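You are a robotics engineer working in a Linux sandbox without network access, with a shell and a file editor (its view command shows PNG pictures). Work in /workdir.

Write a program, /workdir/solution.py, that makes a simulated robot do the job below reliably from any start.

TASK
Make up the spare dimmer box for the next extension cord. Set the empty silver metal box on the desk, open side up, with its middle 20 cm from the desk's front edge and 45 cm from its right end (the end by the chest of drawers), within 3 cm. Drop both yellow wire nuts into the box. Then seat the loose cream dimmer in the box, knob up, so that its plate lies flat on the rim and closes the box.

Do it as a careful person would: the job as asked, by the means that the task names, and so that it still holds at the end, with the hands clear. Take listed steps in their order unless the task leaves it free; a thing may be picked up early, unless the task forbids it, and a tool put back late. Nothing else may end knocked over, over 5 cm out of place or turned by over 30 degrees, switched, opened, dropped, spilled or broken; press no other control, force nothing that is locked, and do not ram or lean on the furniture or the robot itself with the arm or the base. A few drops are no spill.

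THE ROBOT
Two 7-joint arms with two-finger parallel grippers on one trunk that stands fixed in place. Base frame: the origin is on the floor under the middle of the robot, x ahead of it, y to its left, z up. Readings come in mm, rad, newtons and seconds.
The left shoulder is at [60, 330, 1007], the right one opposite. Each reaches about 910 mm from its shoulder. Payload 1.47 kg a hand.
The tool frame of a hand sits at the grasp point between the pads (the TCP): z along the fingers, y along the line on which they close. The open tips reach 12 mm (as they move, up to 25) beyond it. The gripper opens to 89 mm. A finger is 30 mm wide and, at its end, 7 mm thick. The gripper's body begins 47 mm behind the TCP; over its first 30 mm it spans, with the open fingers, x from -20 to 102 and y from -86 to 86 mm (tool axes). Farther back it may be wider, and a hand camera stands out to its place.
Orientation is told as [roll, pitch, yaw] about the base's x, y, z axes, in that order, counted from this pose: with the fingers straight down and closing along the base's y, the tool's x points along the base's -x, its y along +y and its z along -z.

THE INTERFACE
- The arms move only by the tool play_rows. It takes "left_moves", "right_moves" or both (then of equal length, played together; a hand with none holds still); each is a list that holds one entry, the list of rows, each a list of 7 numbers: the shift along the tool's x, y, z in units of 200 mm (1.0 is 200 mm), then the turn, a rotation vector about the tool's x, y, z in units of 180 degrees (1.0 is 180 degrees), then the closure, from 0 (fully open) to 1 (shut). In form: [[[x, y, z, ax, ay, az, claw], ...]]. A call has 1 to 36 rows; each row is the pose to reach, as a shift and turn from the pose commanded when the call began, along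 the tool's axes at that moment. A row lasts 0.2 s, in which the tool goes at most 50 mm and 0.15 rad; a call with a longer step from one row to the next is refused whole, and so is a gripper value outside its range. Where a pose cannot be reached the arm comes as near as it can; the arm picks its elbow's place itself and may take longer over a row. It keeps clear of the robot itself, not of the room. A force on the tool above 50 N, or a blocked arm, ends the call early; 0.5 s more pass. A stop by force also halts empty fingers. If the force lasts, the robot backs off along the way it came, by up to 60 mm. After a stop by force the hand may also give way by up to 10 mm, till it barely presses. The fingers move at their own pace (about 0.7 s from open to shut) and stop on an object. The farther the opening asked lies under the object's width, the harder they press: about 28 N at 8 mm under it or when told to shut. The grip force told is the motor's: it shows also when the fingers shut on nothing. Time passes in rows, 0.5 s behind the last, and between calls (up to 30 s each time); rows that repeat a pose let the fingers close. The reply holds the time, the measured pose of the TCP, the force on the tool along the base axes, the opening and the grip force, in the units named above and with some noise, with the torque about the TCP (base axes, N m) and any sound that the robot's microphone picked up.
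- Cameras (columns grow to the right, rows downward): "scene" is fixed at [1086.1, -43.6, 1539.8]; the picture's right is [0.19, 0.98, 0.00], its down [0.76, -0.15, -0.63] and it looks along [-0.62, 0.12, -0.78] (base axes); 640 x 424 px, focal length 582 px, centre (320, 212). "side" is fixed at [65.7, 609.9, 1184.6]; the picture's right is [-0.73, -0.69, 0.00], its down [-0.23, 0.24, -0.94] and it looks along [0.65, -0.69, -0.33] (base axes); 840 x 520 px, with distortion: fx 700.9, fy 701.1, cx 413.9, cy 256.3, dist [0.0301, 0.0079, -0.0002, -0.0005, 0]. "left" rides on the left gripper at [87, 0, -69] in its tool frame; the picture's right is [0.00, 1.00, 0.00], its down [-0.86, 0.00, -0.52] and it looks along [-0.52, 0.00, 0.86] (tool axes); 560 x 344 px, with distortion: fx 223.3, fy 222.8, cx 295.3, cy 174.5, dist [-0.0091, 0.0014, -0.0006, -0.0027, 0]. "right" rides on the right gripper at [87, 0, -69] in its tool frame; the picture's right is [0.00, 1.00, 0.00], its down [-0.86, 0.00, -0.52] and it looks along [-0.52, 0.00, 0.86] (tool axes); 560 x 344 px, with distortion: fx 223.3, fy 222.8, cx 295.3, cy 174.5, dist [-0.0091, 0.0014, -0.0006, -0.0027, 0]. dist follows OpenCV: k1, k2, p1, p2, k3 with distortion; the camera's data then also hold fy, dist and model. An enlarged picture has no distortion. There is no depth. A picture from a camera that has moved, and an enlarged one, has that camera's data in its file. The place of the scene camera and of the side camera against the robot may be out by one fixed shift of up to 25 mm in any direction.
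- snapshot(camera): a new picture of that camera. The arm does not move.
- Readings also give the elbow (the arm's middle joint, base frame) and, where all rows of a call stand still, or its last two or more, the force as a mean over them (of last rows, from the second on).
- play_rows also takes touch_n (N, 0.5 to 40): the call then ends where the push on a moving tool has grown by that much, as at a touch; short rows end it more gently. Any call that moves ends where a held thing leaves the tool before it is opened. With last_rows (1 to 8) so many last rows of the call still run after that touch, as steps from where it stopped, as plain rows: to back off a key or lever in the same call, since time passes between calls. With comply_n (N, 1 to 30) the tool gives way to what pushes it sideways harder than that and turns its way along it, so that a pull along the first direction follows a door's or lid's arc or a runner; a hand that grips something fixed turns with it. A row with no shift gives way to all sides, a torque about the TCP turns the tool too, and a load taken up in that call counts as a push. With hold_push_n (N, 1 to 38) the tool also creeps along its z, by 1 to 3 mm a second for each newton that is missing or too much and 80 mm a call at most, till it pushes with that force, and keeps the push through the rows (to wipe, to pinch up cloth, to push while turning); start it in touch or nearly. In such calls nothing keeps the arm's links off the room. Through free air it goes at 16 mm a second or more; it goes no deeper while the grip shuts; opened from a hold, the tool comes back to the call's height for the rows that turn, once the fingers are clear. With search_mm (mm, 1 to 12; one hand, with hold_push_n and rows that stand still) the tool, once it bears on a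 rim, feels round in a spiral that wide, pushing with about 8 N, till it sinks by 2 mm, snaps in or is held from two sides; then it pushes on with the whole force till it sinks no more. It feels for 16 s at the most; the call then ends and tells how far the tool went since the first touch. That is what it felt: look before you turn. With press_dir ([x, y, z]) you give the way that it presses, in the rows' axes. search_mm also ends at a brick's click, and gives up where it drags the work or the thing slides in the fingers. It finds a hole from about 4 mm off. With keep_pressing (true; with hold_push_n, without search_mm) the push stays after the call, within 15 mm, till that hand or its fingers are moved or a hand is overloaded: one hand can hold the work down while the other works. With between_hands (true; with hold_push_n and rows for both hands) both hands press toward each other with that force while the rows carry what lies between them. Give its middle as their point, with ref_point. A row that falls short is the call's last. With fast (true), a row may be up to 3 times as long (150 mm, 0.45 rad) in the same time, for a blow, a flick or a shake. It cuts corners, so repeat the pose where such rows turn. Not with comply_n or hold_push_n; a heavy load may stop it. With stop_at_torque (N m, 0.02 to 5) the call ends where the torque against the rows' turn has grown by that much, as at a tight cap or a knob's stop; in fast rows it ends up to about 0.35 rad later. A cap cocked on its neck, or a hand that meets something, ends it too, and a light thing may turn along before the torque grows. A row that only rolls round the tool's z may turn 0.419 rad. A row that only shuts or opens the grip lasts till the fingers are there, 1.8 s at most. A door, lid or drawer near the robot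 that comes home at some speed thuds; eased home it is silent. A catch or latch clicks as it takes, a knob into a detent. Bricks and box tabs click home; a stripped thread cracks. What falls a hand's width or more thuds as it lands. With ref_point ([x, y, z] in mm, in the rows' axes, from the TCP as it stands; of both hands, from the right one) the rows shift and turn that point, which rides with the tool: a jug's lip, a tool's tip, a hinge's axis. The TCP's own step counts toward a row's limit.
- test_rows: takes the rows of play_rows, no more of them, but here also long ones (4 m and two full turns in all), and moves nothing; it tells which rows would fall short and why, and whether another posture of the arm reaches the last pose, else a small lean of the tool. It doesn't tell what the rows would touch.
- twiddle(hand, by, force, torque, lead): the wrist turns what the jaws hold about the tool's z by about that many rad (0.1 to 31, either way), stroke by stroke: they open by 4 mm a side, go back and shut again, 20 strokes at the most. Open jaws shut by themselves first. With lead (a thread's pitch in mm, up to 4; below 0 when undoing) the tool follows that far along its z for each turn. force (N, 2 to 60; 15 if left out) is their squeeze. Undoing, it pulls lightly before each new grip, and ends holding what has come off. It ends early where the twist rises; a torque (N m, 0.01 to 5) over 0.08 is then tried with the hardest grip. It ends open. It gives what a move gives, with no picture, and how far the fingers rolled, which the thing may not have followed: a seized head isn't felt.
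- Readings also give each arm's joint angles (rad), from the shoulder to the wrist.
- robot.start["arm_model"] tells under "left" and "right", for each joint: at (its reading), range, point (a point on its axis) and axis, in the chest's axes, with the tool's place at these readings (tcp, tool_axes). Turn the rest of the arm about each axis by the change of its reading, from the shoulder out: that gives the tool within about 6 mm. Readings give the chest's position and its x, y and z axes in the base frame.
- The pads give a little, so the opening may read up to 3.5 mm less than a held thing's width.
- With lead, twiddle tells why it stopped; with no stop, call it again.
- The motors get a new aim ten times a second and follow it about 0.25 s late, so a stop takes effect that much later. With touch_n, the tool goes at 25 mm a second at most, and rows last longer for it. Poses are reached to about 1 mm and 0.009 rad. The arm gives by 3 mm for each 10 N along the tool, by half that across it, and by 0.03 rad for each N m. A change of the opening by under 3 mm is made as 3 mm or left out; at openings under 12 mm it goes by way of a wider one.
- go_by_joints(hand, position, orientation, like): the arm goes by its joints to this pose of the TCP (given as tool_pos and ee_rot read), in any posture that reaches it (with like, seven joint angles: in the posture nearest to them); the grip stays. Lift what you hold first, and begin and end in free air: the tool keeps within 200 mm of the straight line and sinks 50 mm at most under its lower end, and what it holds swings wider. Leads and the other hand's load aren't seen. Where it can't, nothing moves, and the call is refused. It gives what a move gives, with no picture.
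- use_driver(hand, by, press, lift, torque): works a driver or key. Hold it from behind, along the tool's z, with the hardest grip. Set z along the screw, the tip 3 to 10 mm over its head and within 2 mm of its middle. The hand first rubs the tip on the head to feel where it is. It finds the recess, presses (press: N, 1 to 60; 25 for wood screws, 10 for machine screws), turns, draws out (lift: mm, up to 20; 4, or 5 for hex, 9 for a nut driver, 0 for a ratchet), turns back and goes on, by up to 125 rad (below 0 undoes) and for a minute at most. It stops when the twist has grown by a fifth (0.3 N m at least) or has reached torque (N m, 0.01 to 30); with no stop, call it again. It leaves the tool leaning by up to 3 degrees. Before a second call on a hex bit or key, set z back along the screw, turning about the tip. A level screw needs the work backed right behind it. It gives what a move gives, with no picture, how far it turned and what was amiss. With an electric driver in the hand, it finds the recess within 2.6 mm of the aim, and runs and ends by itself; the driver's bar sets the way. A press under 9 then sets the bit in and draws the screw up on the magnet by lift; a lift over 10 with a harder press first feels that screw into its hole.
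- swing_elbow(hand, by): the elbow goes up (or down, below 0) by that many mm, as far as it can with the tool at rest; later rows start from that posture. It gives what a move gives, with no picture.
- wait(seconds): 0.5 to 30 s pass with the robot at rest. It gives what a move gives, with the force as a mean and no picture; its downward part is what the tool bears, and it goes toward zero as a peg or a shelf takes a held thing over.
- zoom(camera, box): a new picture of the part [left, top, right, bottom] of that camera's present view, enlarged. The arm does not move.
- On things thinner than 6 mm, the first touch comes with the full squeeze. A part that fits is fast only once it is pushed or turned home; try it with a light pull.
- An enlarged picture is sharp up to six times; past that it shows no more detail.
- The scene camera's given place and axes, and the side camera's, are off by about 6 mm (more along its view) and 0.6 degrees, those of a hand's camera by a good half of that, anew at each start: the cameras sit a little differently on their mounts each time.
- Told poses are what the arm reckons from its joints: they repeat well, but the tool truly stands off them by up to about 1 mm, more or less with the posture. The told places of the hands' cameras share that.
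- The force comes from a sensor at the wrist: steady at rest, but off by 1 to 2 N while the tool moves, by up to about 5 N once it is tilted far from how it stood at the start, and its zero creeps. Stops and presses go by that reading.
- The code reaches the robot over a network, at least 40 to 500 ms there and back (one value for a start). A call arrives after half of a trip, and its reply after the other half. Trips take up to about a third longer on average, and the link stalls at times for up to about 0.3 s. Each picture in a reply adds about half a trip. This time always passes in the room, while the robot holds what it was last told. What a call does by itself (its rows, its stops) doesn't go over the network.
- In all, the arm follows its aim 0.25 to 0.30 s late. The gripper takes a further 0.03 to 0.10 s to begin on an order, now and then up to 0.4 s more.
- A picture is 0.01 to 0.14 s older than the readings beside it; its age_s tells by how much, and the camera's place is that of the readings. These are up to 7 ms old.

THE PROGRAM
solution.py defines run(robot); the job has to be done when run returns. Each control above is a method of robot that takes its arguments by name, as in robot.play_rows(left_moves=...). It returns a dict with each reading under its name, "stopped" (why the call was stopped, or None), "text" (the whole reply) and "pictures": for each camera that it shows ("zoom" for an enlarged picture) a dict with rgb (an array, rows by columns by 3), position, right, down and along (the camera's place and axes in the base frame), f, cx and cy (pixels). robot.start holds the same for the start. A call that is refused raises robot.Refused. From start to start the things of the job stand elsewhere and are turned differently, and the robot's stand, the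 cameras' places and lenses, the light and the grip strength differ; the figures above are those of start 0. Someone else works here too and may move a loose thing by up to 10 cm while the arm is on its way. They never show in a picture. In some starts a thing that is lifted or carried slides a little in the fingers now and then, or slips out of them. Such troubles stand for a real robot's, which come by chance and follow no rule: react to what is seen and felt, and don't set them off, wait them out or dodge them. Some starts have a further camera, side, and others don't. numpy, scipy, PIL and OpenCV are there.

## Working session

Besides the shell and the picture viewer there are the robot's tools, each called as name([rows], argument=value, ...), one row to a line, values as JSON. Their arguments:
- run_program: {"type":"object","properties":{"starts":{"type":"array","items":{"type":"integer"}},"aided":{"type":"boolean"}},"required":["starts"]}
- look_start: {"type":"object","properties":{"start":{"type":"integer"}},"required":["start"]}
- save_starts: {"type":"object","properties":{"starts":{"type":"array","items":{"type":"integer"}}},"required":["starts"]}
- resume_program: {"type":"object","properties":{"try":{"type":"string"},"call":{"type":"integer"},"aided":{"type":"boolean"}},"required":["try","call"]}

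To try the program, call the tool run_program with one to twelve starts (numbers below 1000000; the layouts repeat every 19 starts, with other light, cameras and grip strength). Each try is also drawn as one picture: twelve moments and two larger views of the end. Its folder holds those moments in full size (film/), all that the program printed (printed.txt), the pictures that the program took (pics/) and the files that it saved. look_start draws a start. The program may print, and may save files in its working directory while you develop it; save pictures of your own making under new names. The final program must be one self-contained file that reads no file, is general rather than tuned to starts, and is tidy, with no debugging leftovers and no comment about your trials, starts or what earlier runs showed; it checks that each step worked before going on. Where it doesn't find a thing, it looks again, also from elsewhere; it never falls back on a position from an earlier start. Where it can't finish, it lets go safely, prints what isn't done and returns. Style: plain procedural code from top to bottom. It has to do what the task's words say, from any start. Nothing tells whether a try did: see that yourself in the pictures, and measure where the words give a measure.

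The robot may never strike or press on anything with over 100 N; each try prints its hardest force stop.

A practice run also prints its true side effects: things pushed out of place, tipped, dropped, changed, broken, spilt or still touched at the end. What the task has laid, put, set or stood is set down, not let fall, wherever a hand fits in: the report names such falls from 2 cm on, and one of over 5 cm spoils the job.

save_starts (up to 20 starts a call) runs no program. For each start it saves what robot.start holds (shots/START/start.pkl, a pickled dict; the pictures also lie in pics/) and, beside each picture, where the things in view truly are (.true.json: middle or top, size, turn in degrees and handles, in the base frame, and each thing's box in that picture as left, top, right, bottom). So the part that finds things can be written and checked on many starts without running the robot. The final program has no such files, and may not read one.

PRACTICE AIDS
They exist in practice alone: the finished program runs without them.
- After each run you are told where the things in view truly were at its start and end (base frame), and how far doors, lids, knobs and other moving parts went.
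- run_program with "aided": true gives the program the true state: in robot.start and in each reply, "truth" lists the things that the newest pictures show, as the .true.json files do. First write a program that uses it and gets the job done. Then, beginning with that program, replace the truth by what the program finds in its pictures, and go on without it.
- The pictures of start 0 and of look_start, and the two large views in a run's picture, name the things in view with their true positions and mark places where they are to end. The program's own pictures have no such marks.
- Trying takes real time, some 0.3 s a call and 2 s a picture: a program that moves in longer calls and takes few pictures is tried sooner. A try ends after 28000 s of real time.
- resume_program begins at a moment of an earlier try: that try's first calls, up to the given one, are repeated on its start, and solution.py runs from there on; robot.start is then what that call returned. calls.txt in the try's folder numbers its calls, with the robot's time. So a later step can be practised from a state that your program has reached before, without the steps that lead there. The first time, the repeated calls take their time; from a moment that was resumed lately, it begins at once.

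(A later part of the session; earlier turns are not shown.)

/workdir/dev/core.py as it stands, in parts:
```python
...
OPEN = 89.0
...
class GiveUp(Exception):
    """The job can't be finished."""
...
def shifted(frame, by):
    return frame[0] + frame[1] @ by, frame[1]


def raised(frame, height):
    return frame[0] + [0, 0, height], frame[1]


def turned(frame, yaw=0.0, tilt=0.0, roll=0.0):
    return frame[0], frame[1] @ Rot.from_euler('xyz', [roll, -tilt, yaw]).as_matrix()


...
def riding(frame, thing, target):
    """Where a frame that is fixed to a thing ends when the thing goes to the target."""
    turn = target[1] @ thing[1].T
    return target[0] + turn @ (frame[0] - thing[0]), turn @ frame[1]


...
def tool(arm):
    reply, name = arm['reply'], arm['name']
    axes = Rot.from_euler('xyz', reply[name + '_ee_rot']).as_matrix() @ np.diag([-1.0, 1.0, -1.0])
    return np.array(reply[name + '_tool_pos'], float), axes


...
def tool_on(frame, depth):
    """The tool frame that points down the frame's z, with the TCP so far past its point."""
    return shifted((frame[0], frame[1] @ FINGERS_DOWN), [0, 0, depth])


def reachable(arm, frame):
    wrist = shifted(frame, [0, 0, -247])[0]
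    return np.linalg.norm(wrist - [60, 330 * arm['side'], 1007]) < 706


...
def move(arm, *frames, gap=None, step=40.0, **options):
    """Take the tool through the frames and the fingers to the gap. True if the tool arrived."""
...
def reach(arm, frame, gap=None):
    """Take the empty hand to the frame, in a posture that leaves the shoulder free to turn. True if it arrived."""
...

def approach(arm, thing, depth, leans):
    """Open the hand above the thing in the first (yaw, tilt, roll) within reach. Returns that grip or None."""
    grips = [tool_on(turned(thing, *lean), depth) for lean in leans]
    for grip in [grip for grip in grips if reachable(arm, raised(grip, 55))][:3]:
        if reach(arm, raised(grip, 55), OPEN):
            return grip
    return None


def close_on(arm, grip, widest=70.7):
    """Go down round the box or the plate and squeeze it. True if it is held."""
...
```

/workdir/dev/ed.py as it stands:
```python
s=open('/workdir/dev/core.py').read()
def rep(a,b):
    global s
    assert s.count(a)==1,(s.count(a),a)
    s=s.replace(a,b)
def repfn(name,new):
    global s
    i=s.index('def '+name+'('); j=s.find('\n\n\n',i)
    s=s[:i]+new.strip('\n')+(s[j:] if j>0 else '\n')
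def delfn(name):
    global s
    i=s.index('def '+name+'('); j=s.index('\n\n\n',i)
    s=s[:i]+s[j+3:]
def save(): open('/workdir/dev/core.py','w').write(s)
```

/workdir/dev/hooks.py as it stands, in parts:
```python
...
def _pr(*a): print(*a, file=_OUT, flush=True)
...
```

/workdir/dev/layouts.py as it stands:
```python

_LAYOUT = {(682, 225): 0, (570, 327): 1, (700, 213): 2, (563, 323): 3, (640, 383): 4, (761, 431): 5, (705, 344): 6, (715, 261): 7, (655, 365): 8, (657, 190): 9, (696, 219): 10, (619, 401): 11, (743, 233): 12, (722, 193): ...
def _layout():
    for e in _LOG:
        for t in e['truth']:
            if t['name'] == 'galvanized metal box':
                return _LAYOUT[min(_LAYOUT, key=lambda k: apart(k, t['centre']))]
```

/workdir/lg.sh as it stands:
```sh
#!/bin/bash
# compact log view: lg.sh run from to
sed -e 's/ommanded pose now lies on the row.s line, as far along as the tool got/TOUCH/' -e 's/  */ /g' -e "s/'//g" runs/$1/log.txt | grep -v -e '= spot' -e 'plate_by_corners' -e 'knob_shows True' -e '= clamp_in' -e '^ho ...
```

```bash
cd /workdir; n=$(./lg.sh 036_start2 | grep -n FAULT | head -1 | cut -d: -f1); W=300 ./lg.sh 036_start2 $n $((n+130)) | grep -v fit_edges | sed -e 's/, (cre.*//' -e 's/(yel, .525[^)]*), //' -e 's/ Q .*//' | cut -c1-150 | head -75
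```

```text
58 FAULT
59 reach l OK t 76.0 [647.2 222.7 872.2 -0. -0.4 -0. ] e [ 0.1 1. -0.4] F [0.1, 0.8, 0.0] o 88.8
60  LOOK 17 inspect_box [(gal, [700, 213, 780], -90, 0), (yel, [656, -43, 769], -82, 0)
62  = in_place False
63 reach l OK t 79.8 [700.4 218.5 847.5 0. -0.22 -1.57] e [-0. -0.9 0.4] F [-0.2, 0.4, -0.6] o 88.8
64 unwind l OK t 81.3 [700.4 218.1 950.3 0. -0.22 -1.57] e [ 0. -0.4 0.3] F [-0.2, 0.5, -0.2] o 88.8
65 reach l OK t 84.3 [699.8 219.7 846.5 0. -0.22 -1.57] e [-0.6 0.3 -0.6] F [0.0, 0.2, -0.1] o 88.8
66  LOOK 18 move_box [(gal, [700, 213, 780], -90, 0), (yel, [656, -43, 769], -82, 0)
68 close_on l OK t 87.6 [700.3 219.1 792.6 0. -0.22 -1.58] e [ 0.1 -0.1 0.2] F [-0.1, 0.3, 0.0] o 82.0
69 close_on l OK t 88.9 [700.3 219.2 792.7 0. -0.22 -1.58] e F [-0.1, 0.6, 0.1] o 68.0
70  = close_on True
71 bring l OK t 92.9 [658. -66.8 833.5 0.01 -0.22 -0. ] e [-0.2 -0.8 -0.7] F [0.0, 0.0, -1.9] o 68.0
72 set_down l NOT t 95.3 [659. -67. 816.4 0.01 -0.22 -0.01] e [ 1. -0.2 29.2] F [-0.1, 0.4, -1.0] [-0.03, -0.01, -0.02] o 68.0 TOUCH
73 let_go l OK t 96.4 [658.1 -66.5 816.5 0.01 -0.22 -0.01] e F [-0.1, 0.3, 0.1] o 88.4
74 let_go l OK t 97.8 [658.6 -66.3 871.3 0.01 -0.22 -0.01] e [ 0.5 0.2 -0.2] F [0.1, 0.1, 0.1] o 88.4
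75 reach l OK t 99.1 [604.7 -66.2 872.5 -0.01 -0.4 0.01] e [-0.6 0.1 -0.1] F [-0.1, 0.8, 0.2] o 88.4
76  LOOK 19 inspect_box [(gal, [662, -68, 790], -3, 19), (yel, [656, -38, 769], -83, 0)
87  = in_place False
88 reach l OK t 101.7 [659.2 -70.5 856.3 0.36 -0.33 -0.17] e [ 0.7 0.1 -0.4] F [-0.1, 0.6, 0.2] o 88.4
89  LOOK 20 move_box [(gal, [662, -68, 790], -3, 19), (yel, [656, -38, 769], -83, 0)
91 close_on l NOT t 104.2 [659.1 -71.2 831.1 0.35 -0.34 -0.17] e [ 0.7 -0.6 28.8] F [0.0, -0.3, 2.3] [-0.03, 0.01, 0.01] o 81.6 TOUCH
92 let_go l OK t 105.2 [658.8 -70.7 830.7 0.35 -0.33 -0.17] e F [-0.1, 0.2, 0.2] o 88.8
93 let_go l OK t 106.7 [659. -71. 885.7 0.35 -0.33 -0.17] e [ 0.2 -0.3 0. ] F [-0.3, 0.2, 0.0] o 88.8
94  = close_on False
95 reach l OK t 108.6 [600.8 -73.2 872.6 0. -0.41 -0. ] e [-0.9 0.2 0. ] F [-0.1, 0.6, 0.1] o 88.8
96  LOOK 21 inspect_box [(gal, [662, -67, 790], -4, 19), (yel, [656, -37, 769], -83, 0)
107  = in_place False
108 reach l OK t 111.2 [658.7 -69.6 855.1 0.36 -0.33 -0.19] e [ 0.4 0.1 -1.2] F [-0.3, 0.2, 0.3] o 88.8
109  LOOK 22 move_box [(gal, [662, -67, 790], -4, 19), (yel, [656, -37, 769], -83, 0)
111 close_on l NOT t 113.7 [658.5 -70.6 830.3 0.35 -0.33 -0.19] e [ 0.5 -1.4 27.9] F [-0.3, -0.1, 2.4] [-0.09, 0.04, -0.02] o 82.0 TOUCH
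112 let_go l OK t 114.7 [658.2 -69.2 829.1 0.35 -0.33 -0.19] e F [-0.1, 0.2, 0.2] o 88.8
113 let_go l OK t 116.2 [658.8 -70.2 884.9 0.35 -0.33 -0.19] e [ 0.6 -1. 0.8] F [-0.1, 0.3, 0.4] o 88.8
114  = close_on False
115 reach l OK t 118.1 [601. -72.2 872.7 0.01 -0.4 -0. ] e [-0.4 0.3 0.1] F [-0.3, 0.2, 0.2] o 88.8
116  LOOK 23 inspect_box [(gal, [662, -66, 790], -4, 19), (yel, [656, -36, 769], -83, 1)
127  = in_place False
128 reach l OK t 120.6 [658.8 -68.7 855.4 0.35 -0.33 -0.19] e [ 0.7 0.2 -0.7] F [-0.4, 0.2, 0.4] o 88.8
129  LOOK 24 move_box [(gal, [662, -66, 790], -4, 19), (yel, [656, -36, 769], -83, 1)
131 close_on l NOT t 123.0 [657.7 -69.3 830.1 0.34 -0.33 -0.2 ] e [ 0.1 -0.9 27.9] F [0.0, 0.3, 0.1] [-0.02, 0.01, -0.01] o 82.0 TOUCH
132 let_go l OK t 124.1 [657.9 -69.2 830.3 0.34 -0.33 -0.2 ] e F [0.0, 0.2, 0.1] o 88.8
133 let_go l OK t 125.6 [657.7 -69.1 885.4 0.34 -0.33 -0.2 ] e [-0.2 0.1 0.1] F [-0.1, 0.2, 0.3] o 88.8
134  = close_on False
135 reach l OK t 127.4 [601.3 -71.9 872.6 0.01 -0.4 -0. ] e [ 0.2 -0.2 0. ] F [-0.2, 0.2, 0.5] o 88.8
136  LOOK 25 inspect_box [(gal, [661, -65, 790], -5, 19), (yel, [656, -33, 769], -84, 0)
147  = in_place False
148 reach l OK t 130.0 [657. -66.6 855.3 0.34 -0.32 -0.21] e [-0.4 0.2 -0.7] F [-0.1, 0.0, 0.5] o 88.8
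149  LOOK 26 move_box [(gal, [661, -65, 790], -5, 19), (yel, [656, -33, 769], -84, 0)
151 close_on l NOT t 132.5 [657.7 -67.4 830.5 0.34 -0.33 -0.21] e [ 0.2 -0.8 28.5] F [0.1, 0.0, 2.4] [-0.07, 0.02, 0.0] o 82.0 TOUCH
152 let_go l OK t 133.3 [657. -66.2 829.3 0.35 -0.33 -0.22] e F [-0.1, 0.0, 0.4] o 88.8
153 let_go l OK t 134.8 [657.7 -66.6 884.5 0.35 -0.33 -0.22] e [ 0.7 -0.4 0.2] F [-0.2, 0.1, 0.3] o 88.8
154  = close_on False
155 reach l OK t 136.6 [600.8 -69.3 873. 0. -0.4 0. ] e [0.3 0.2 0.4] F [0.0, 0.2, 0.3] o 88.8
156  LOOK 27 inspect_box [(gal, [662, -64, 790], -6, 18), (yel, [657, -32, 769], -84, 0)
167  = in_place False
168 reach l OK t 139.1 [657.4 -65.6 855.6 0.35 -0.32 -0.23] e [-0.4 0.1 -0.6] F [-0.2, 0.2, 0.2] o 88.8
169  LOOK 28 move_box [(gal, [662, -64, 790], -6, 18), (yel, [657, -32, 769], -84, 0)
171 close_on l NOT t 141.6 [657.8 -66.6 829.1 0.34 -0.33 -0.23] e [ 0.3 -1.1 27. ] F [-0.2, 0.0, 0.1] [0.01, -0.01, 0.0] o 82.0 TOUCH
172 let_go l OK t 142.7 [657.6 -65.5 829.6 0.35 -0.33 -0.22] e F [-0.3, 0.1, 0.1] o 88.8
173 let_go l OK t 144.2 [657. -65.3 884.7 0.35 -0.33 -0.22] e [-0.6 0.2 0.1] F [-0.4, 0.4, 0.3] o 88.8
174  = close_on False
175 reach l OK t 146.0 [601.5 -68.2 872. -0. -0.4 0. ] e [ 0.7 0.1 -0.6] F [-0.4, 0.0, 0.2] o 88.8
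176  LOOK 29 inspect_box [(gal, [663, -60, 790], -9, 18), (yel, [660, -28, 769], -87, 0)
187  = in_place False
188 reach l OK t 148.8 [659.1 -62.1 856.3 0.34 -0.32 -0.28] e [-0.4 -0.7 0. ] F [-0.3, 0.1, 0.3] o 88.8
```

```bash
cd /workdir/dev; python3 - <<'E'
from ed import *
repfn('approach','''
def approach(arm, thing, depth, leans):
    """Open the hand above the thing in the first (yaw, tilt, roll) within reach. Returns that grip or None."""
    over = shifted(thing, [0, 0, 55])
    starts = [tool_on(turned(over, *lean), depth) for lean in leans]
    for start in [start for start in starts if reachable(arm, start)][:3]:
        if reach(arm, start, OPEN):
            return riding(start, over, thing)
    return None
''')
save()
E
cat > f1.py <<'E'
_F = {0: -105, 1: -80, 4: -70, 6: -50, 9: -20, 16: 0, 17: -42, 10: -10, 12: -60}
_put = put_dimmer_in; _N = [0, 0]
def put_dimmer_in(arm, hold, box, w):
    _N[0] += 1
    if _N[0] > 1 or _layout() not in _F: return _put(arm, hold, box, w)
    f = _F[_layout()]
    way = [shifted(box, p) for p in ([-118, -80, 24], [-118, 0, 24], [min(f, -96), 0, 36], [f, 0, 36])]
    move(arm, raised(hold[0], 54), *[riding(*hold, w) for w in way], step=18)
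    _pr('FAULT', f); move(arm, gap=OPEN); move(arm, shifted(tool(arm), [0, 0, -55]))
_seat = seat_dimmer; _M = [0]
def seat_dimmer(*a):
    _M[0] += 1
    if _M[0] > 5: raise GiveUp('dev limit')
    return _seat(*a)
_G = {2: _G[2]}; _DROP = {}
E
cd ..; cat dev/core.py dev/hooks.py dev/layouts.py dev/f3.py dev/f1.py > solution.py
```

```text
(no output)
```

run_program(starts=[2,0,1,4,6,9,16,17,10,12], aided=true)

```text
start 2: the program ran to its end; ended at 256 s after 165 calls; force stops 0; side effects: none; picture: runs/037_start2/film.png
truly, at the start (base frame, mm): galvanized metal box middle [700.0, 213.0, 780.0], turned -90.0 degrees; desk front strip top [600.0, 350.0, 760.0], turned -90.0 degrees; yellow wire nut middle [525.0, -26.0, 769.0], turned 124.0 degrees; yellow wire nut middle [479.0, -7.0, 769.0], turned -81.0 degrees; cream dimmer middle [620.0, -431.0, 773.0], turned 41.0 degrees; cream dimmer knob middle [620.0, -431.0, 794.0], turned to 0.0 degrees (shut 0.0, open 300.0); spare dimmer lead middle [558.0, -471.0, 762.0]
truly, at the end (base frame, mm): galvanized metal box middle [665.0, -65.0, 780.0], turned 1.0 degrees; desk front strip top [600.0, 350.0, 760.0], turned -90.0 degrees; yellow wire nut middle [687.0, -73.0, 772.0], turned 137.0 degrees; yellow wire nut middle [687.0, -54.0, 772.0], turned -74.0 degrees; cream dimmer middle [657.0, -65.0, 793.0], turned 1.0 degrees; second plate screw middle [616.0, -66.0, 806.0], turned to 0.0 degrees (shut 1080.0, open 0.0); cream dimmer knob middle [657.0, -65.0, 814.0], turned to 0.0 degrees (shut 0.0, open 300.0)
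truly, parts that move: cream dimmer knob turns from 0 (shut) to 300 (open) degrees: 0 at the start, 0 to 0 on the way, 0 at the end; clamp strap slides from 2 (shut) to 0 (open) mm: 0.1 at the start, 0.1 to 0.1 on the way, 0.1 at the end; first plate screw turns from 1080 (shut) to 0 (open) degrees: -0 at the start, -0 to -0 on the way, -0 at the end; second plate screw turns from 1080 (shut) to 0 (open) degrees: -0 at the start, -0 to -0 on the way, 0 at the end; near clamp screw turns from 720 (shut) to 0 (open) degrees: -0 at the start, -0 to -0 on the way, 0 at the end; far clamp screw turns from 720 (shut) to 0 (open) degrees: -0 at the start, -0 to -0 on the way, 0 at the end; wire stripper handle turns from 0 (shut) to 18 (open) degrees: 0 at the start, 0 to 0 on the way, 0 at the end; spinner wheel turns from 0 (shut) to 360 (open) degrees: -0 at the start, -0 to -0 on the way, -0 at the end
Done: the box is in its place, with both wire nuts in it and the dimmer seated.

start 0: the program ran to its end; ended at 265 s after 155 calls; force stops 0; side effects: none; picture: runs/037_start0/film.png
truly, at the start (base frame, mm): galvanized metal box middle [682.0, 225.0, 780.0], turned -90.0 degrees; desk front strip top [600.0, 450.0, 760.0], turned -90.0 degrees; yellow wire nut middle [677.0, 327.0, 769.0], turned -146.0 degrees; yellow wire nut middle [467.0, -262.0, 769.0], turned 0.0 degrees; cream dimmer middle [652.0, -223.0, 773.0], turned -171.0 degrees; clamp strap middle [682.0, 166.0, 785.0], slid to 0.1 (shut 2.0, open 0.0); cream dimmer knob middle [652.0, -223.0, 794.0], turned to 0.0 degrees (shut 0.0, open 300.0); spare dimmer lead middle [722.0, -201.0, 762.0]; spare dimmer lead middle [725.0, -222.0, 762.0]
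truly, at the end (base frame, mm): galvanized metal box middle [666.0, 30.0, 780.0], turned 0.0 degrees; desk front strip top [600.0, 450.0, 760.0], turned -90.0 degrees; yellow wire nut middle [691.0, 41.0, 772.0], turned -144.0 degrees; yellow wire nut middle [690.0, 21.0, 772.0], turned -2.0 degrees; cream dimmer middle [659.0, 30.0, 793.0], turned 0.0 degrees; second plate screw middle [617.0, 30.0, 806.0], turned to -0.0 degrees (shut 1080.0, open 0.0); cream dimmer knob middle [659.0, 30.0, 814.0], turned to 0.0 degrees (shut 0.0, open 300.0); spare dimmer lead middle [626.0, 50.0, 774.0]
truly, parts that move: clamp strap slides from 2 (shut) to 0 (open) mm: 0.1 at the start, 0.1 to 0.1 on the way, 0.1 at the end; cream dimmer knob turns from 0 (shut) to 300 (open) degrees: 0 at the start, 0 to 0 on the way, 0 at the end; first plate screw turns from 1080 (shut) to 0 (open) degrees: -0 at the start, -0 to -0 on the way, -0 at the end; second plate screw turns from 1080 (shut) to 0 (open) degrees: -0 at the start, -0 to -0 on the way, -0 at the end; near clamp screw turns from 720 (shut) to 0 (open) degrees: -0 at the start, -0 to -0 on the way, 0 at the end; far clamp screw turns from 720 (shut) to 0 (open) degrees: -0 at the start, -0 to -0 on the way, 0 at the end; wire stripper handle turns from 0 (shut) to 18 (open) degrees: 0 at the start, 0 to 0 on the way, 0 at the end; spinner wheel turns from 0 (shut) to 360 (open) degrees: -0 at the start, -0 to -0 on the way, -0 at the end
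Done: the box is in its place, with both wire nuts in it and the dimmer seated.

start 1: the program ran to its end; ended at 242 s after 137 calls; force stops 0; side effects: none; picture: runs/037_start1/film.png
truly, at the start (base frame, mm): galvanized metal box middle [570.0, 327.0, 780.0], turned -90.0 degrees; desk front strip top [550.0, 400.0, 760.0], turned -90.0 degrees; yellow wire nut middle [438.0, 42.0, 769.0], turned 113.0 degrees; yellow wire nut middle [565.0, 98.0, 769.0], turned -9.0 degrees; cream dimmer middle [635.0, -387.0, 773.0], turned -77.0 degrees; near clamp screw middle [559.0, 268.0, 787.0], turned to -0.0 degrees (shut 720.0, open 0.0); clamp strap middle [570.0, 268.0, 785.0], slid to 0.1 (shut 2.0, open 0.0); far clamp screw middle [582.0, 268.0, 787.0], turned to -0.0 degrees (shut 720.0, open 0.0)
truly, at the end (base frame, mm): galvanized metal box middle [617.0, -19.0, 780.0], turned -2.0 degrees; desk front strip top [550.0, 400.0, 760.0], turned -90.0 degrees; yellow wire nut middle [639.0, -28.0, 772.0], turned 107.0 degrees; yellow wire nut middle [648.0, -10.0, 772.0], turned -21.0 degrees; cream dimmer middle [610.0, -18.0, 793.0], turned -2.0 degrees; second plate screw middle [568.0, -17.0, 806.0], turned to -0.0 degrees (shut 1080.0, open 0.0); cream dimmer knob middle [610.0, -18.0, 814.0], turned to 0.0 degrees (shut 0.0, open 300.0); spare dimmer lead middle [575.0, -37.0, 775.0]
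truly, parts that move: near clamp screw turns from 720 (shut) to 0 (open) degrees: -0 at the start, -0 to -0 on the way, 0 at the end; clamp strap slides from 2 (shut) to 0 (open) mm: 0.1 at the start, 0.1 to 0.1 on the way, 0.1 at the end; far clamp screw turns from 720 (shut) to 0 (open) degrees: -0 at the start, -0 to -0 on the way, 0 at the end; cream dimmer knob turns from 0 (shut) to 300 (open) degrees: 0 at the start, 0 to 0 on the way, 0 at the end; second plate screw turns from 1080 (shut) to 0 (open) degrees: -0 at the start, -0 to -0 on the way, -0 at the end; first plate screw turns from 1080 (shut) to 0 (open) degrees: -0 at the start, -0 to -0 on the way, 0 at the end; wire stripper handle turns from 0 (shut) to 18 (open) degrees: 0 at the start, 0 to 0 on the way, 0 at the end; spinner wheel turns from 0 (shut) to 360 (open) degrees: -0 at the start, -0 to -0 on the way, -0 at the end
Done: the box is in its place, with both wire nuts in it and the dimmer seated.

start 4: the program ran to its end; ended at 195 s after 124 calls; force stops 0; side effects: none; picture: runs/037_start4/film.png
truly, at the start (base frame, mm): galvanized metal box middle [640.0, 383.0, 780.0], turned -90.0 degrees; desk front strip top [600.0, 350.0, 760.0], turned -90.0 degrees; yellow wire nut middle [517.0, -41.0, 769.0], turned 115.0 degrees; yellow wire nut middle [504.0, -3.0, 769.0], turned -40.0 degrees; cream dimmer middle [657.0, -375.0, 773.0], turned 6.0 degrees; clamp strap middle [640.0, 324.0, 785.0], slid to 0.1 (shut 2.0, open 0.0)
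truly, at the end (base frame, mm): galvanized metal box middle [665.0, -67.0, 780.0], turned 1.0 degrees; desk front strip top [600.0, 350.0, 760.0], turned -90.0 degrees; yellow wire nut middle [688.0, -75.0, 772.0], turned 110.0 degrees; yellow wire nut middle [688.0, -56.0, 772.0], turned -52.0 degrees; cream dimmer middle [658.0, -67.0, 793.0], turned 1.0 degrees; second plate screw middle [617.0, -67.0, 806.0], turned to -0.0 degrees (shut 1080.0, open 0.0); cream dimmer knob middle [658.0, -67.0, 814.0], turned to 0.0 degrees (shut 0.0, open 300.0); spare dimmer lead middle [625.0, -87.0, 774.0]
truly, parts that move: clamp strap slides from 2 (shut) to 0 (open) mm: 0.1 at the start, 0.1 to 0.1 on the way, 0.1 at the end; cream dimmer knob turns from 0 (shut) to 300 (open) degrees: 0 at the start, 0 to 0 on the way, 0 at the end; second plate screw turns from 1080 (shut) to 0 (open) degrees: -0 at the start, -0 to -0 on the way, -0 at the end; first plate screw turns from 1080 (shut) to 0 (open) degrees: -0 at the start, -0 to -0 on the way, -0 at the end; wire stripper handle turns from 0 (shut) to 18 (open) degrees: 0 at the start, 0 to 0 on the way, 0 at the end; near clamp screw turns from 720 (shut) to 0 (open) degrees: -0 at the start, -0 to -0 on the way, 0 at the end; far clamp screw turns from 720 (shut) to 0 (open) degrees: -0 at the start, -0 to -0 on the way, 0 at the end; near clamp screw turns from 720 (shut) to 0 (open) degrees: -0 at the start, -0 to -0 on the way, 0 at the end
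Done: the box is in its place, with both wire nuts in it and the dimmer seated.

start 6: the program ran to its end; ended at 208 s after 126 calls; force stops 0; side effects: none; picture: runs/037_start6/film.png
truly, at the start (base frame, mm): galvanized metal box middle [705.0, 344.0, 780.0], turned -90.0 degrees; desk front strip top [600.0, 350.0, 760.0], turned -90.0 degrees; yellow wire nut middle [502.0, 261.0, 769.0], turned 18.0 degrees; yellow wire nut middle [550.0, -39.0, 769.0], turned 43.0 degrees; cream dimmer middle [604.0, -220.0, 773.0], turned -41.0 degrees; spare dimmer lead middle [542.0, -181.0, 762.0]; spare dimmer lead middle [556.0, -165.0, 762.0]; cream dimmer knob middle [604.0, -220.0, 794.0], turned to 0.0 degrees (shut 0.0, open 300.0); first plate screw middle [635.0, -247.0, 786.0], turned to -0.0 degrees (shut 1080.0, open 0.0)
truly, at the end (base frame, mm): galvanized metal box middle [665.0, -66.0, 780.0], turned 0.0 degrees; desk front strip top [600.0, 350.0, 760.0], turned -90.0 degrees; yellow wire nut middle [690.0, -56.0, 772.0], turned 17.0 degrees; yellow wire nut middle [688.0, -74.0, 772.0], turned 43.0 degrees; cream dimmer middle [658.0, -66.0, 793.0], turned 0.0 degrees; second plate screw middle [616.0, -66.0, 806.0], turned to 0.0 degrees (shut 1080.0, open 0.0); cream dimmer knob middle [658.0, -66.0, 814.0], turned to 0.0 degrees (shut 0.0, open 300.0); spare dimmer lead middle [625.0, -85.0, 774.0]
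truly, parts that move: cream dimmer knob turns from 0 (shut) to 300 (open) degrees: 0 at the start, 0 to 0 on the way, 0 at the end; first plate screw turns from 1080 (shut) to 0 (open) degrees: -0 at the start, -0 to -0 on the way, 0 at the end; second plate screw turns from 1080 (shut) to 0 (open) degrees: -0 at the start, -0 to -0 on the way, 0 at the end; near clamp screw turns from 720 (shut) to 0 (open) degrees: -0 at the start, -0 to -0 on the way, 0 at the end; clamp strap slides from 2 (shut) to 0 (open) mm: 0.1 at the start, 0.1 to 0.1 on the way, 0.1 at the end; far clamp screw turns from 720 (shut) to 0 (open) degrees: -0 at the start, -0 to -0 on the way, 0 at the end; near clamp screw turns from 720 (shut) to 0 (open) degrees: -0 at the start, -0 to -0 on the way, 0 at the end; near clamp screw turns from 720 (shut) to 0 (open) degrees: 0 at the start, 0 to 0 on the way, 0 at the end
Done: the box is in its place, with both wire nuts in it and the dimmer seated.

start 9: the program ran to its end; ended at 213 s after 137 calls; force stops 0; side effects: none; picture: runs/037_start9/film.png
truly, at the start (base frame, mm): galvanized metal box middle [657.0, 190.0, 780.0], turned -90.0 degrees; desk front strip top [600.0, 400.0, 760.0], turned -90.0 degrees; yellow wire nut middle [522.0, 144.0, 769.0], turned 19.0 degrees; yellow wire nut middle [472.0, -330.0, 769.0], turned -7.0 degrees; cream dimmer middle [582.0, -389.0, 773.0], turned -27.0 degrees; spare dimmer lead middle [522.0, -347.0, 762.0]; second plate screw middle [545.0, -370.0, 786.0], turned to -0.0 degrees (shut 1080.0, open 0.0); spare dimmer lead middle [512.0, -365.0, 762.0]; cream dimmer knob middle [582.0, -389.0, 794.0], turned to 0.0 degrees (shut 0.0, open 300.0); first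 plate screw middle [619.0, -408.0, 786.0], turned to -0.0 degrees (shut 1080.0, open 0.0); near clamp screw middle [646.0, 131.0, 787.0], turned to -0.0 degrees (shut 720.0, open 0.0); clamp strap middle [657.0, 131.0, 785.0], slid to 0.1 (shut 2.0, open 0.0); short screwdriver middle [790.0, -218.0, 769.0], turned -82.0 degrees; far clamp screw middle [669.0, 131.0, 787.0], turned to -0.0 degrees (shut 720.0, open 0.0)
truly, at the end (base frame, mm): galvanized metal box middle [668.0, -18.0, 780.0], turned 0.0 degrees; desk front strip top [600.0, 400.0, 760.0], turned -90.0 degrees; yellow wire nut middle [693.0, -8.0, 772.0], turned 18.0 degrees; yellow wire nut middle [692.0, -27.0, 772.0], turned -12.0 degrees; cream dimmer middle [661.0, -18.0, 793.0], turned 0.0 degrees
truly, parts that move: second plate screw turns from 1080 (shut) to 0 (open) degrees: -0 at the start, -0 to -0 on the way, 0 at the end; cream dimmer knob turns from 0 (shut) to 300 (open) degrees: 0 at the start, 0 to 0 on the way, 0 at the end; first plate screw turns from 1080 (shut) to 0 (open) degrees: -0 at the start, -0 to -0 on the way, -0 at the end; near clamp screw turns from 720 (shut) to 0 (open) degrees: -0 at the start, -0 to -0 on the way, 0 at the end; clamp strap slides from 2 (shut) to 0 (open) mm: 0.1 at the start, 0.1 to 0.1 on the way, 0.1 at the end; far clamp screw turns from 720 (shut) to 0 (open) degrees: -0 at the start, -0 to -0 on the way, 0 at the end
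Done: the box is in its place, with both wire nuts in it and the dimmer seated.

start 16: the program ran to its end; ended at 210 s after 127 calls; force stops 0; side effects: none; picture: runs/037_start16/film.png
truly, at the start (base frame, mm): galvanized metal box middle [736.0, 269.0, 780.0], turned -90.0 degrees; desk front strip top [650.0, 450.0, 760.0], turned -90.0 degrees; yellow wire nut middle [558.0, 4.0, 769.0], turned -27.0 degrees; yellow wire nut middle [519.0, 182.0, 769.0], turned -38.0 degrees; cream dimmer middle [618.0, -153.0, 773.0], turned 43.0 degrees; second plate screw middle [588.0, -181.0, 786.0], turned to -0.0 degrees (shut 1080.0, open 0.0); cream dimmer knob middle [618.0, -153.0, 794.0], turned to 0.0 degrees (shut 0.0, open 300.0); spare dimmer lead middle [558.0, -195.0, 762.0]; spare dimmer lead middle [572.0, -210.0, 762.0]; first plate screw middle [648.0, -125.0, 786.0], turned to -0.0 degrees (shut 1080.0, open 0.0)
truly, at the end (base frame, mm): galvanized metal box middle [716.0, 32.0, 780.0], turned 0.0 degrees; desk front strip top [650.0, 450.0, 760.0], turned -90.0 degrees; yellow wire nut middle [741.0, 22.0, 772.0], turned -24.0 degrees; yellow wire nut middle [741.0, 42.0, 772.0], turned -42.0 degrees; cream dimmer middle [709.0, 32.0, 793.0], turned 0.0 degrees
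truly, parts that move: second plate screw turns from 1080 (shut) to 0 (open) degrees: -0 at the start, -0 to -0 on the way, 0 at the end; cream dimmer knob turns from 0 (shut) to 300 (open) degrees: 0 at the start, 0 to 0 on the way, 0 at the end; first plate screw turns from 1080 (shut) to 0 (open) degrees: -0 at the start, -0.3 to -0 on the way, -0.3 at the end; near clamp screw turns from 720 (shut) to 0 (open) degrees: -0 at the start, -0 to -0 on the way, 0 at the end; clamp strap slides from 2 (shut) to 0 (open) mm: 0.1 at the start, 0.1 to 0.1 on the way, 0.1 at the end; far clamp screw turns from 720 (shut) to 0 (open) degrees: -0 at the start, -0 to -0 on the way, 0 at the end; wire stripper handle turns from 0 (shut) to 18 (open) degrees: 0 at the start, 0 to 0 on the way, 0 at the end
Done: the box is in its place, with both wire nuts in it and the dimmer seated.

start 17: the program ran to its end; ended at 207 s after 132 calls; force stops 0; side effects: none; picture: runs/037_start17/film.png
truly, at the start (base frame, mm): galvanized metal box middle [600.0, 311.0, 780.0], turned -90.0 degrees; desk front strip top [550.0, 450.0, 760.0], turned -90.0 degrees; yellow wire nut middle [430.0, 142.0, 769.0], turned -107.0 degrees; yellow wire nut middle [488.0, -15.0, 769.0], turned -142.0 degrees; cream dimmer middle [575.0, -228.0, 773.0], turned -15.0 degrees; cream dimmer knob middle [575.0, -228.0, 794.0], turned to 0.0 degrees (shut 0.0, open 300.0); near clamp screw middle [589.0, 252.0, 787.0], turned to -0.0 degrees (shut 720.0, open 0.0); spare dimmer lead middle [507.0, -199.0, 762.0]; clamp strap middle [600.0, 252.0, 785.0], slid to 0.1 (shut 2.0, open 0.0); far clamp screw middle [612.0, 252.0, 787.0], turned to -0.0 degrees (shut 720.0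, open 0.0); spare dimmer lead middle [502.0, -219.0, 762.0]; short screwdriver middle [740.0, -168.0, 769.0], turned -82.0 degrees; string light bundle middle [796.0, 38.0, 782.0], turned -78.0 degrees
truly, at the end (base frame, mm): galvanized metal box middle [615.0, 35.0, 780.0], turned -1.0 degrees; desk front strip top [550.0, 450.0, 760.0], turned -90.0 degrees; yellow wire nut middle [640.0, 45.0, 772.0], turned -108.0 degrees; yellow wire nut middle [640.0, 26.0, 772.0], turned -138.0 degrees; cream dimmer middle [608.0, 35.0, 793.0], turned -1.0 degrees; second plate screw middle [566.0, 35.0, 806.0], turned to 0.0 degrees (shut 1080.0, open 0.0); cream dimmer knob middle [608.0, 35.0, 814.0], turned to 0.0 degrees (shut 0.0, open 300.0); spare dimmer lead middle [576.0, 55.0, 774.0]
truly, parts that move: cream dimmer knob turns from 0 (shut) to 300 (open) degrees: 0 at the start, 0 to 0 on the way, 0 at the end; near clamp screw turns from 720 (shut) to 0 (open) degrees: -0 at the start, -0 to -0 on the way, 0 at the end; clamp strap slides from 2 (shut) to 0 (open) mm: 0.1 at the start, 0.1 to 0.1 on the way, 0.1 at the end; far clamp screw turns from 720 (shut) to 0 (open) degrees: -0 at the start, -0 to -0 on the way, 0 at the end; first plate screw turns from 1080 (shut) to 0 (open) degrees: -0 at the start, -0 to -0 on the way, -0 at the end; second plate screw turns from 1080 (shut) to 0 (open) degrees: -0 at the start, -0 to -0 on the way, 0 at the end; wire stripper handle turns from 0 (shut) to 18 (open) degrees: 0 at the start, 0 to 0 on the way, 0 at the end
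Done: the box is in its place, with both wire nuts in it and the dimmer seated.

start 10: the program ran to its end; ended at 210 s after 133 calls; force stops 0; side effects: none; picture: runs/037_start10/film.png
truly, at the start (base frame, mm): galvanized metal box middle [696.0, 219.0, 780.0], turned -90.0 degrees; desk front strip top [650.0, 400.0, 760.0], turned -90.0 degrees; yellow wire nut middle [557.0, -38.0, 769.0], turned -142.0 degrees; yellow wire nut middle [611.0, 64.0, 769.0], turned 147.0 degrees; cream dimmer middle [601.0, -225.0, 773.0], turned 112.0 degrees; first plate screw middle [585.0, -187.0, 786.0], turned to -0.0 degrees (shut 1080.0, open 0.0); cream dimmer knob middle [601.0, -225.0, 794.0], turned to 0.0 degrees (shut 0.0, open 300.0); second plate screw middle [617.0, -263.0, 786.0], turned to -0.0 degrees (shut 1080.0, open 0.0); spare dimmer lead middle [619.0, -296.0, 762.0]
truly, at the end (base frame, mm): galvanized metal box middle [715.0, -19.0, 780.0], turned -1.0 degrees; desk front strip top [650.0, 400.0, 760.0], turned -90.0 degrees; yellow wire nut middle [738.0, -28.0, 772.0], turned -138.0 degrees; yellow wire nut middle [738.0, -8.0, 772.0], turned 144.0 degrees; cream dimmer middle [708.0, -19.0, 793.0], turned 0.0 degrees
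truly, parts that move: first plate screw turns from 1080 (shut) to 0 (open) degrees: -0 at the start, -0 to -0 on the way, 0 at the end; cream dimmer knob turns from 0 (shut) to 300 (open) degrees: 0 at the start, 0 to 0 on the way, 0 at the end; second plate screw turns from 1080 (shut) to 0 (open) degrees: -0 at the start, -0 to -0 on the way, 0 at the end; near clamp screw turns from 720 (shut) to 0 (open) degrees: -0 at the start, -0 to -0 on the way, 0 at the end; clamp strap slides from 2 (shut) to 0 (open) mm: 0.1 at the start, 0.1 to 0.1 on the way, 0.1 at the end; far clamp screw turns from 720 (shut) to 0 (open) degrees: -0 at the start, -0 to -0 on the way, 0 at the end; wire stripper handle turns from 0 (shut) to 18 (open) degrees: 0 at the start, 0 to 0 on the way, 0 at the end
Done: the box is in its place, with both wire nuts in it and the dimmer seated.

start 12: the program ran to its end; ended at 256 s after 150 calls; force stops 0; side effects: none; picture: runs/037_start12/film.png
truly, at the start (base frame, mm): galvanized metal box middle [743.0, 233.0, 780.0], turned -90.0 degrees; desk front strip top [650.0, 450.0, 760.0], turned -90.0 degrees; yellow wire nut middle [712.0, 131.0, 769.0], turned 157.0 degrees; yellow wire nut middle [517.0, 102.0, 769.0], turned -131.0 degrees; cream dimmer middle [738.0, -233.0, 773.0], turned 103.0 degrees
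truly, at the end (base frame, mm): galvanized metal box middle [716.0, 32.0, 780.0], turned 0.0 degrees; desk front strip top [650.0, 450.0, 760.0], turned -90.0 degrees; yellow wire nut middle [740.0, 22.0, 772.0], turned 159.0 degrees; yellow wire nut middle [740.0, 41.0, 772.0], turned -141.0 degrees; cream dimmer middle [709.0, 32.0, 793.0], turned 0.0 degrees
truly, parts that move: cream dimmer knob turns from 0 (shut) to 300 (open) degrees: 0 at the start, 0 to 0 on the way, 0 at the end; first plate screw turns from 1080 (shut) to 0 (open) degrees: -0 at the start, -0 to -0 on the way, -0 at the end; second plate screw turns from 1080 (shut) to 0 (open) degrees: -0 at the start, -0 to -0 on the way, 0 at the end; near clamp screw turns from 720 (shut) to 0 (open) degrees: -0 at the start, -0 to -0 on the way, 0 at the end; clamp strap slides from 2 (shut) to 0 (open) mm: 0.1 at the start, 0.1 to 0.1 on the way, 0.1 at the end; far clamp screw turns from 720 (shut) to 0 (open) degrees: -0 at the start, -0 to -0 on the way, 0 at the end
Done: the box is in its place, with both wire nuts in it and the dimmer seated.
```

```bash
cd /workdir; cp dev/core.py solution.py; cp dev/core.py dev/core_v6.py; awk 'length>120' solution.py; python3 - <<'E'
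import ast,re
s=open('solution.py').read(); t=ast.parse(s)
for n in t.body:
    if isinstance(n,ast.FunctionDef):
        if len(re.findall(r'\b'+n.name+r'\b',s))<2: print('unused',n.name)
        names={x.id for x in ast.walk(n) if isinstance(x,ast.Name) and isinstance(x.ctx,ast.Load)}
        for a in n.args.args:
            if a.arg not in names: print('unused arg',n.name,a.arg)
        for x in ast.walk(n):
            if isinstance(x,ast.Name) and isinstance(x.ctx,ast.Store) and x.id not in names and x.id!='_': print('unused var',n.name,x.id)
print('truth' in s, 'open(' in s, len(s.splitlines()))
E
```

```text
False False 1101
```

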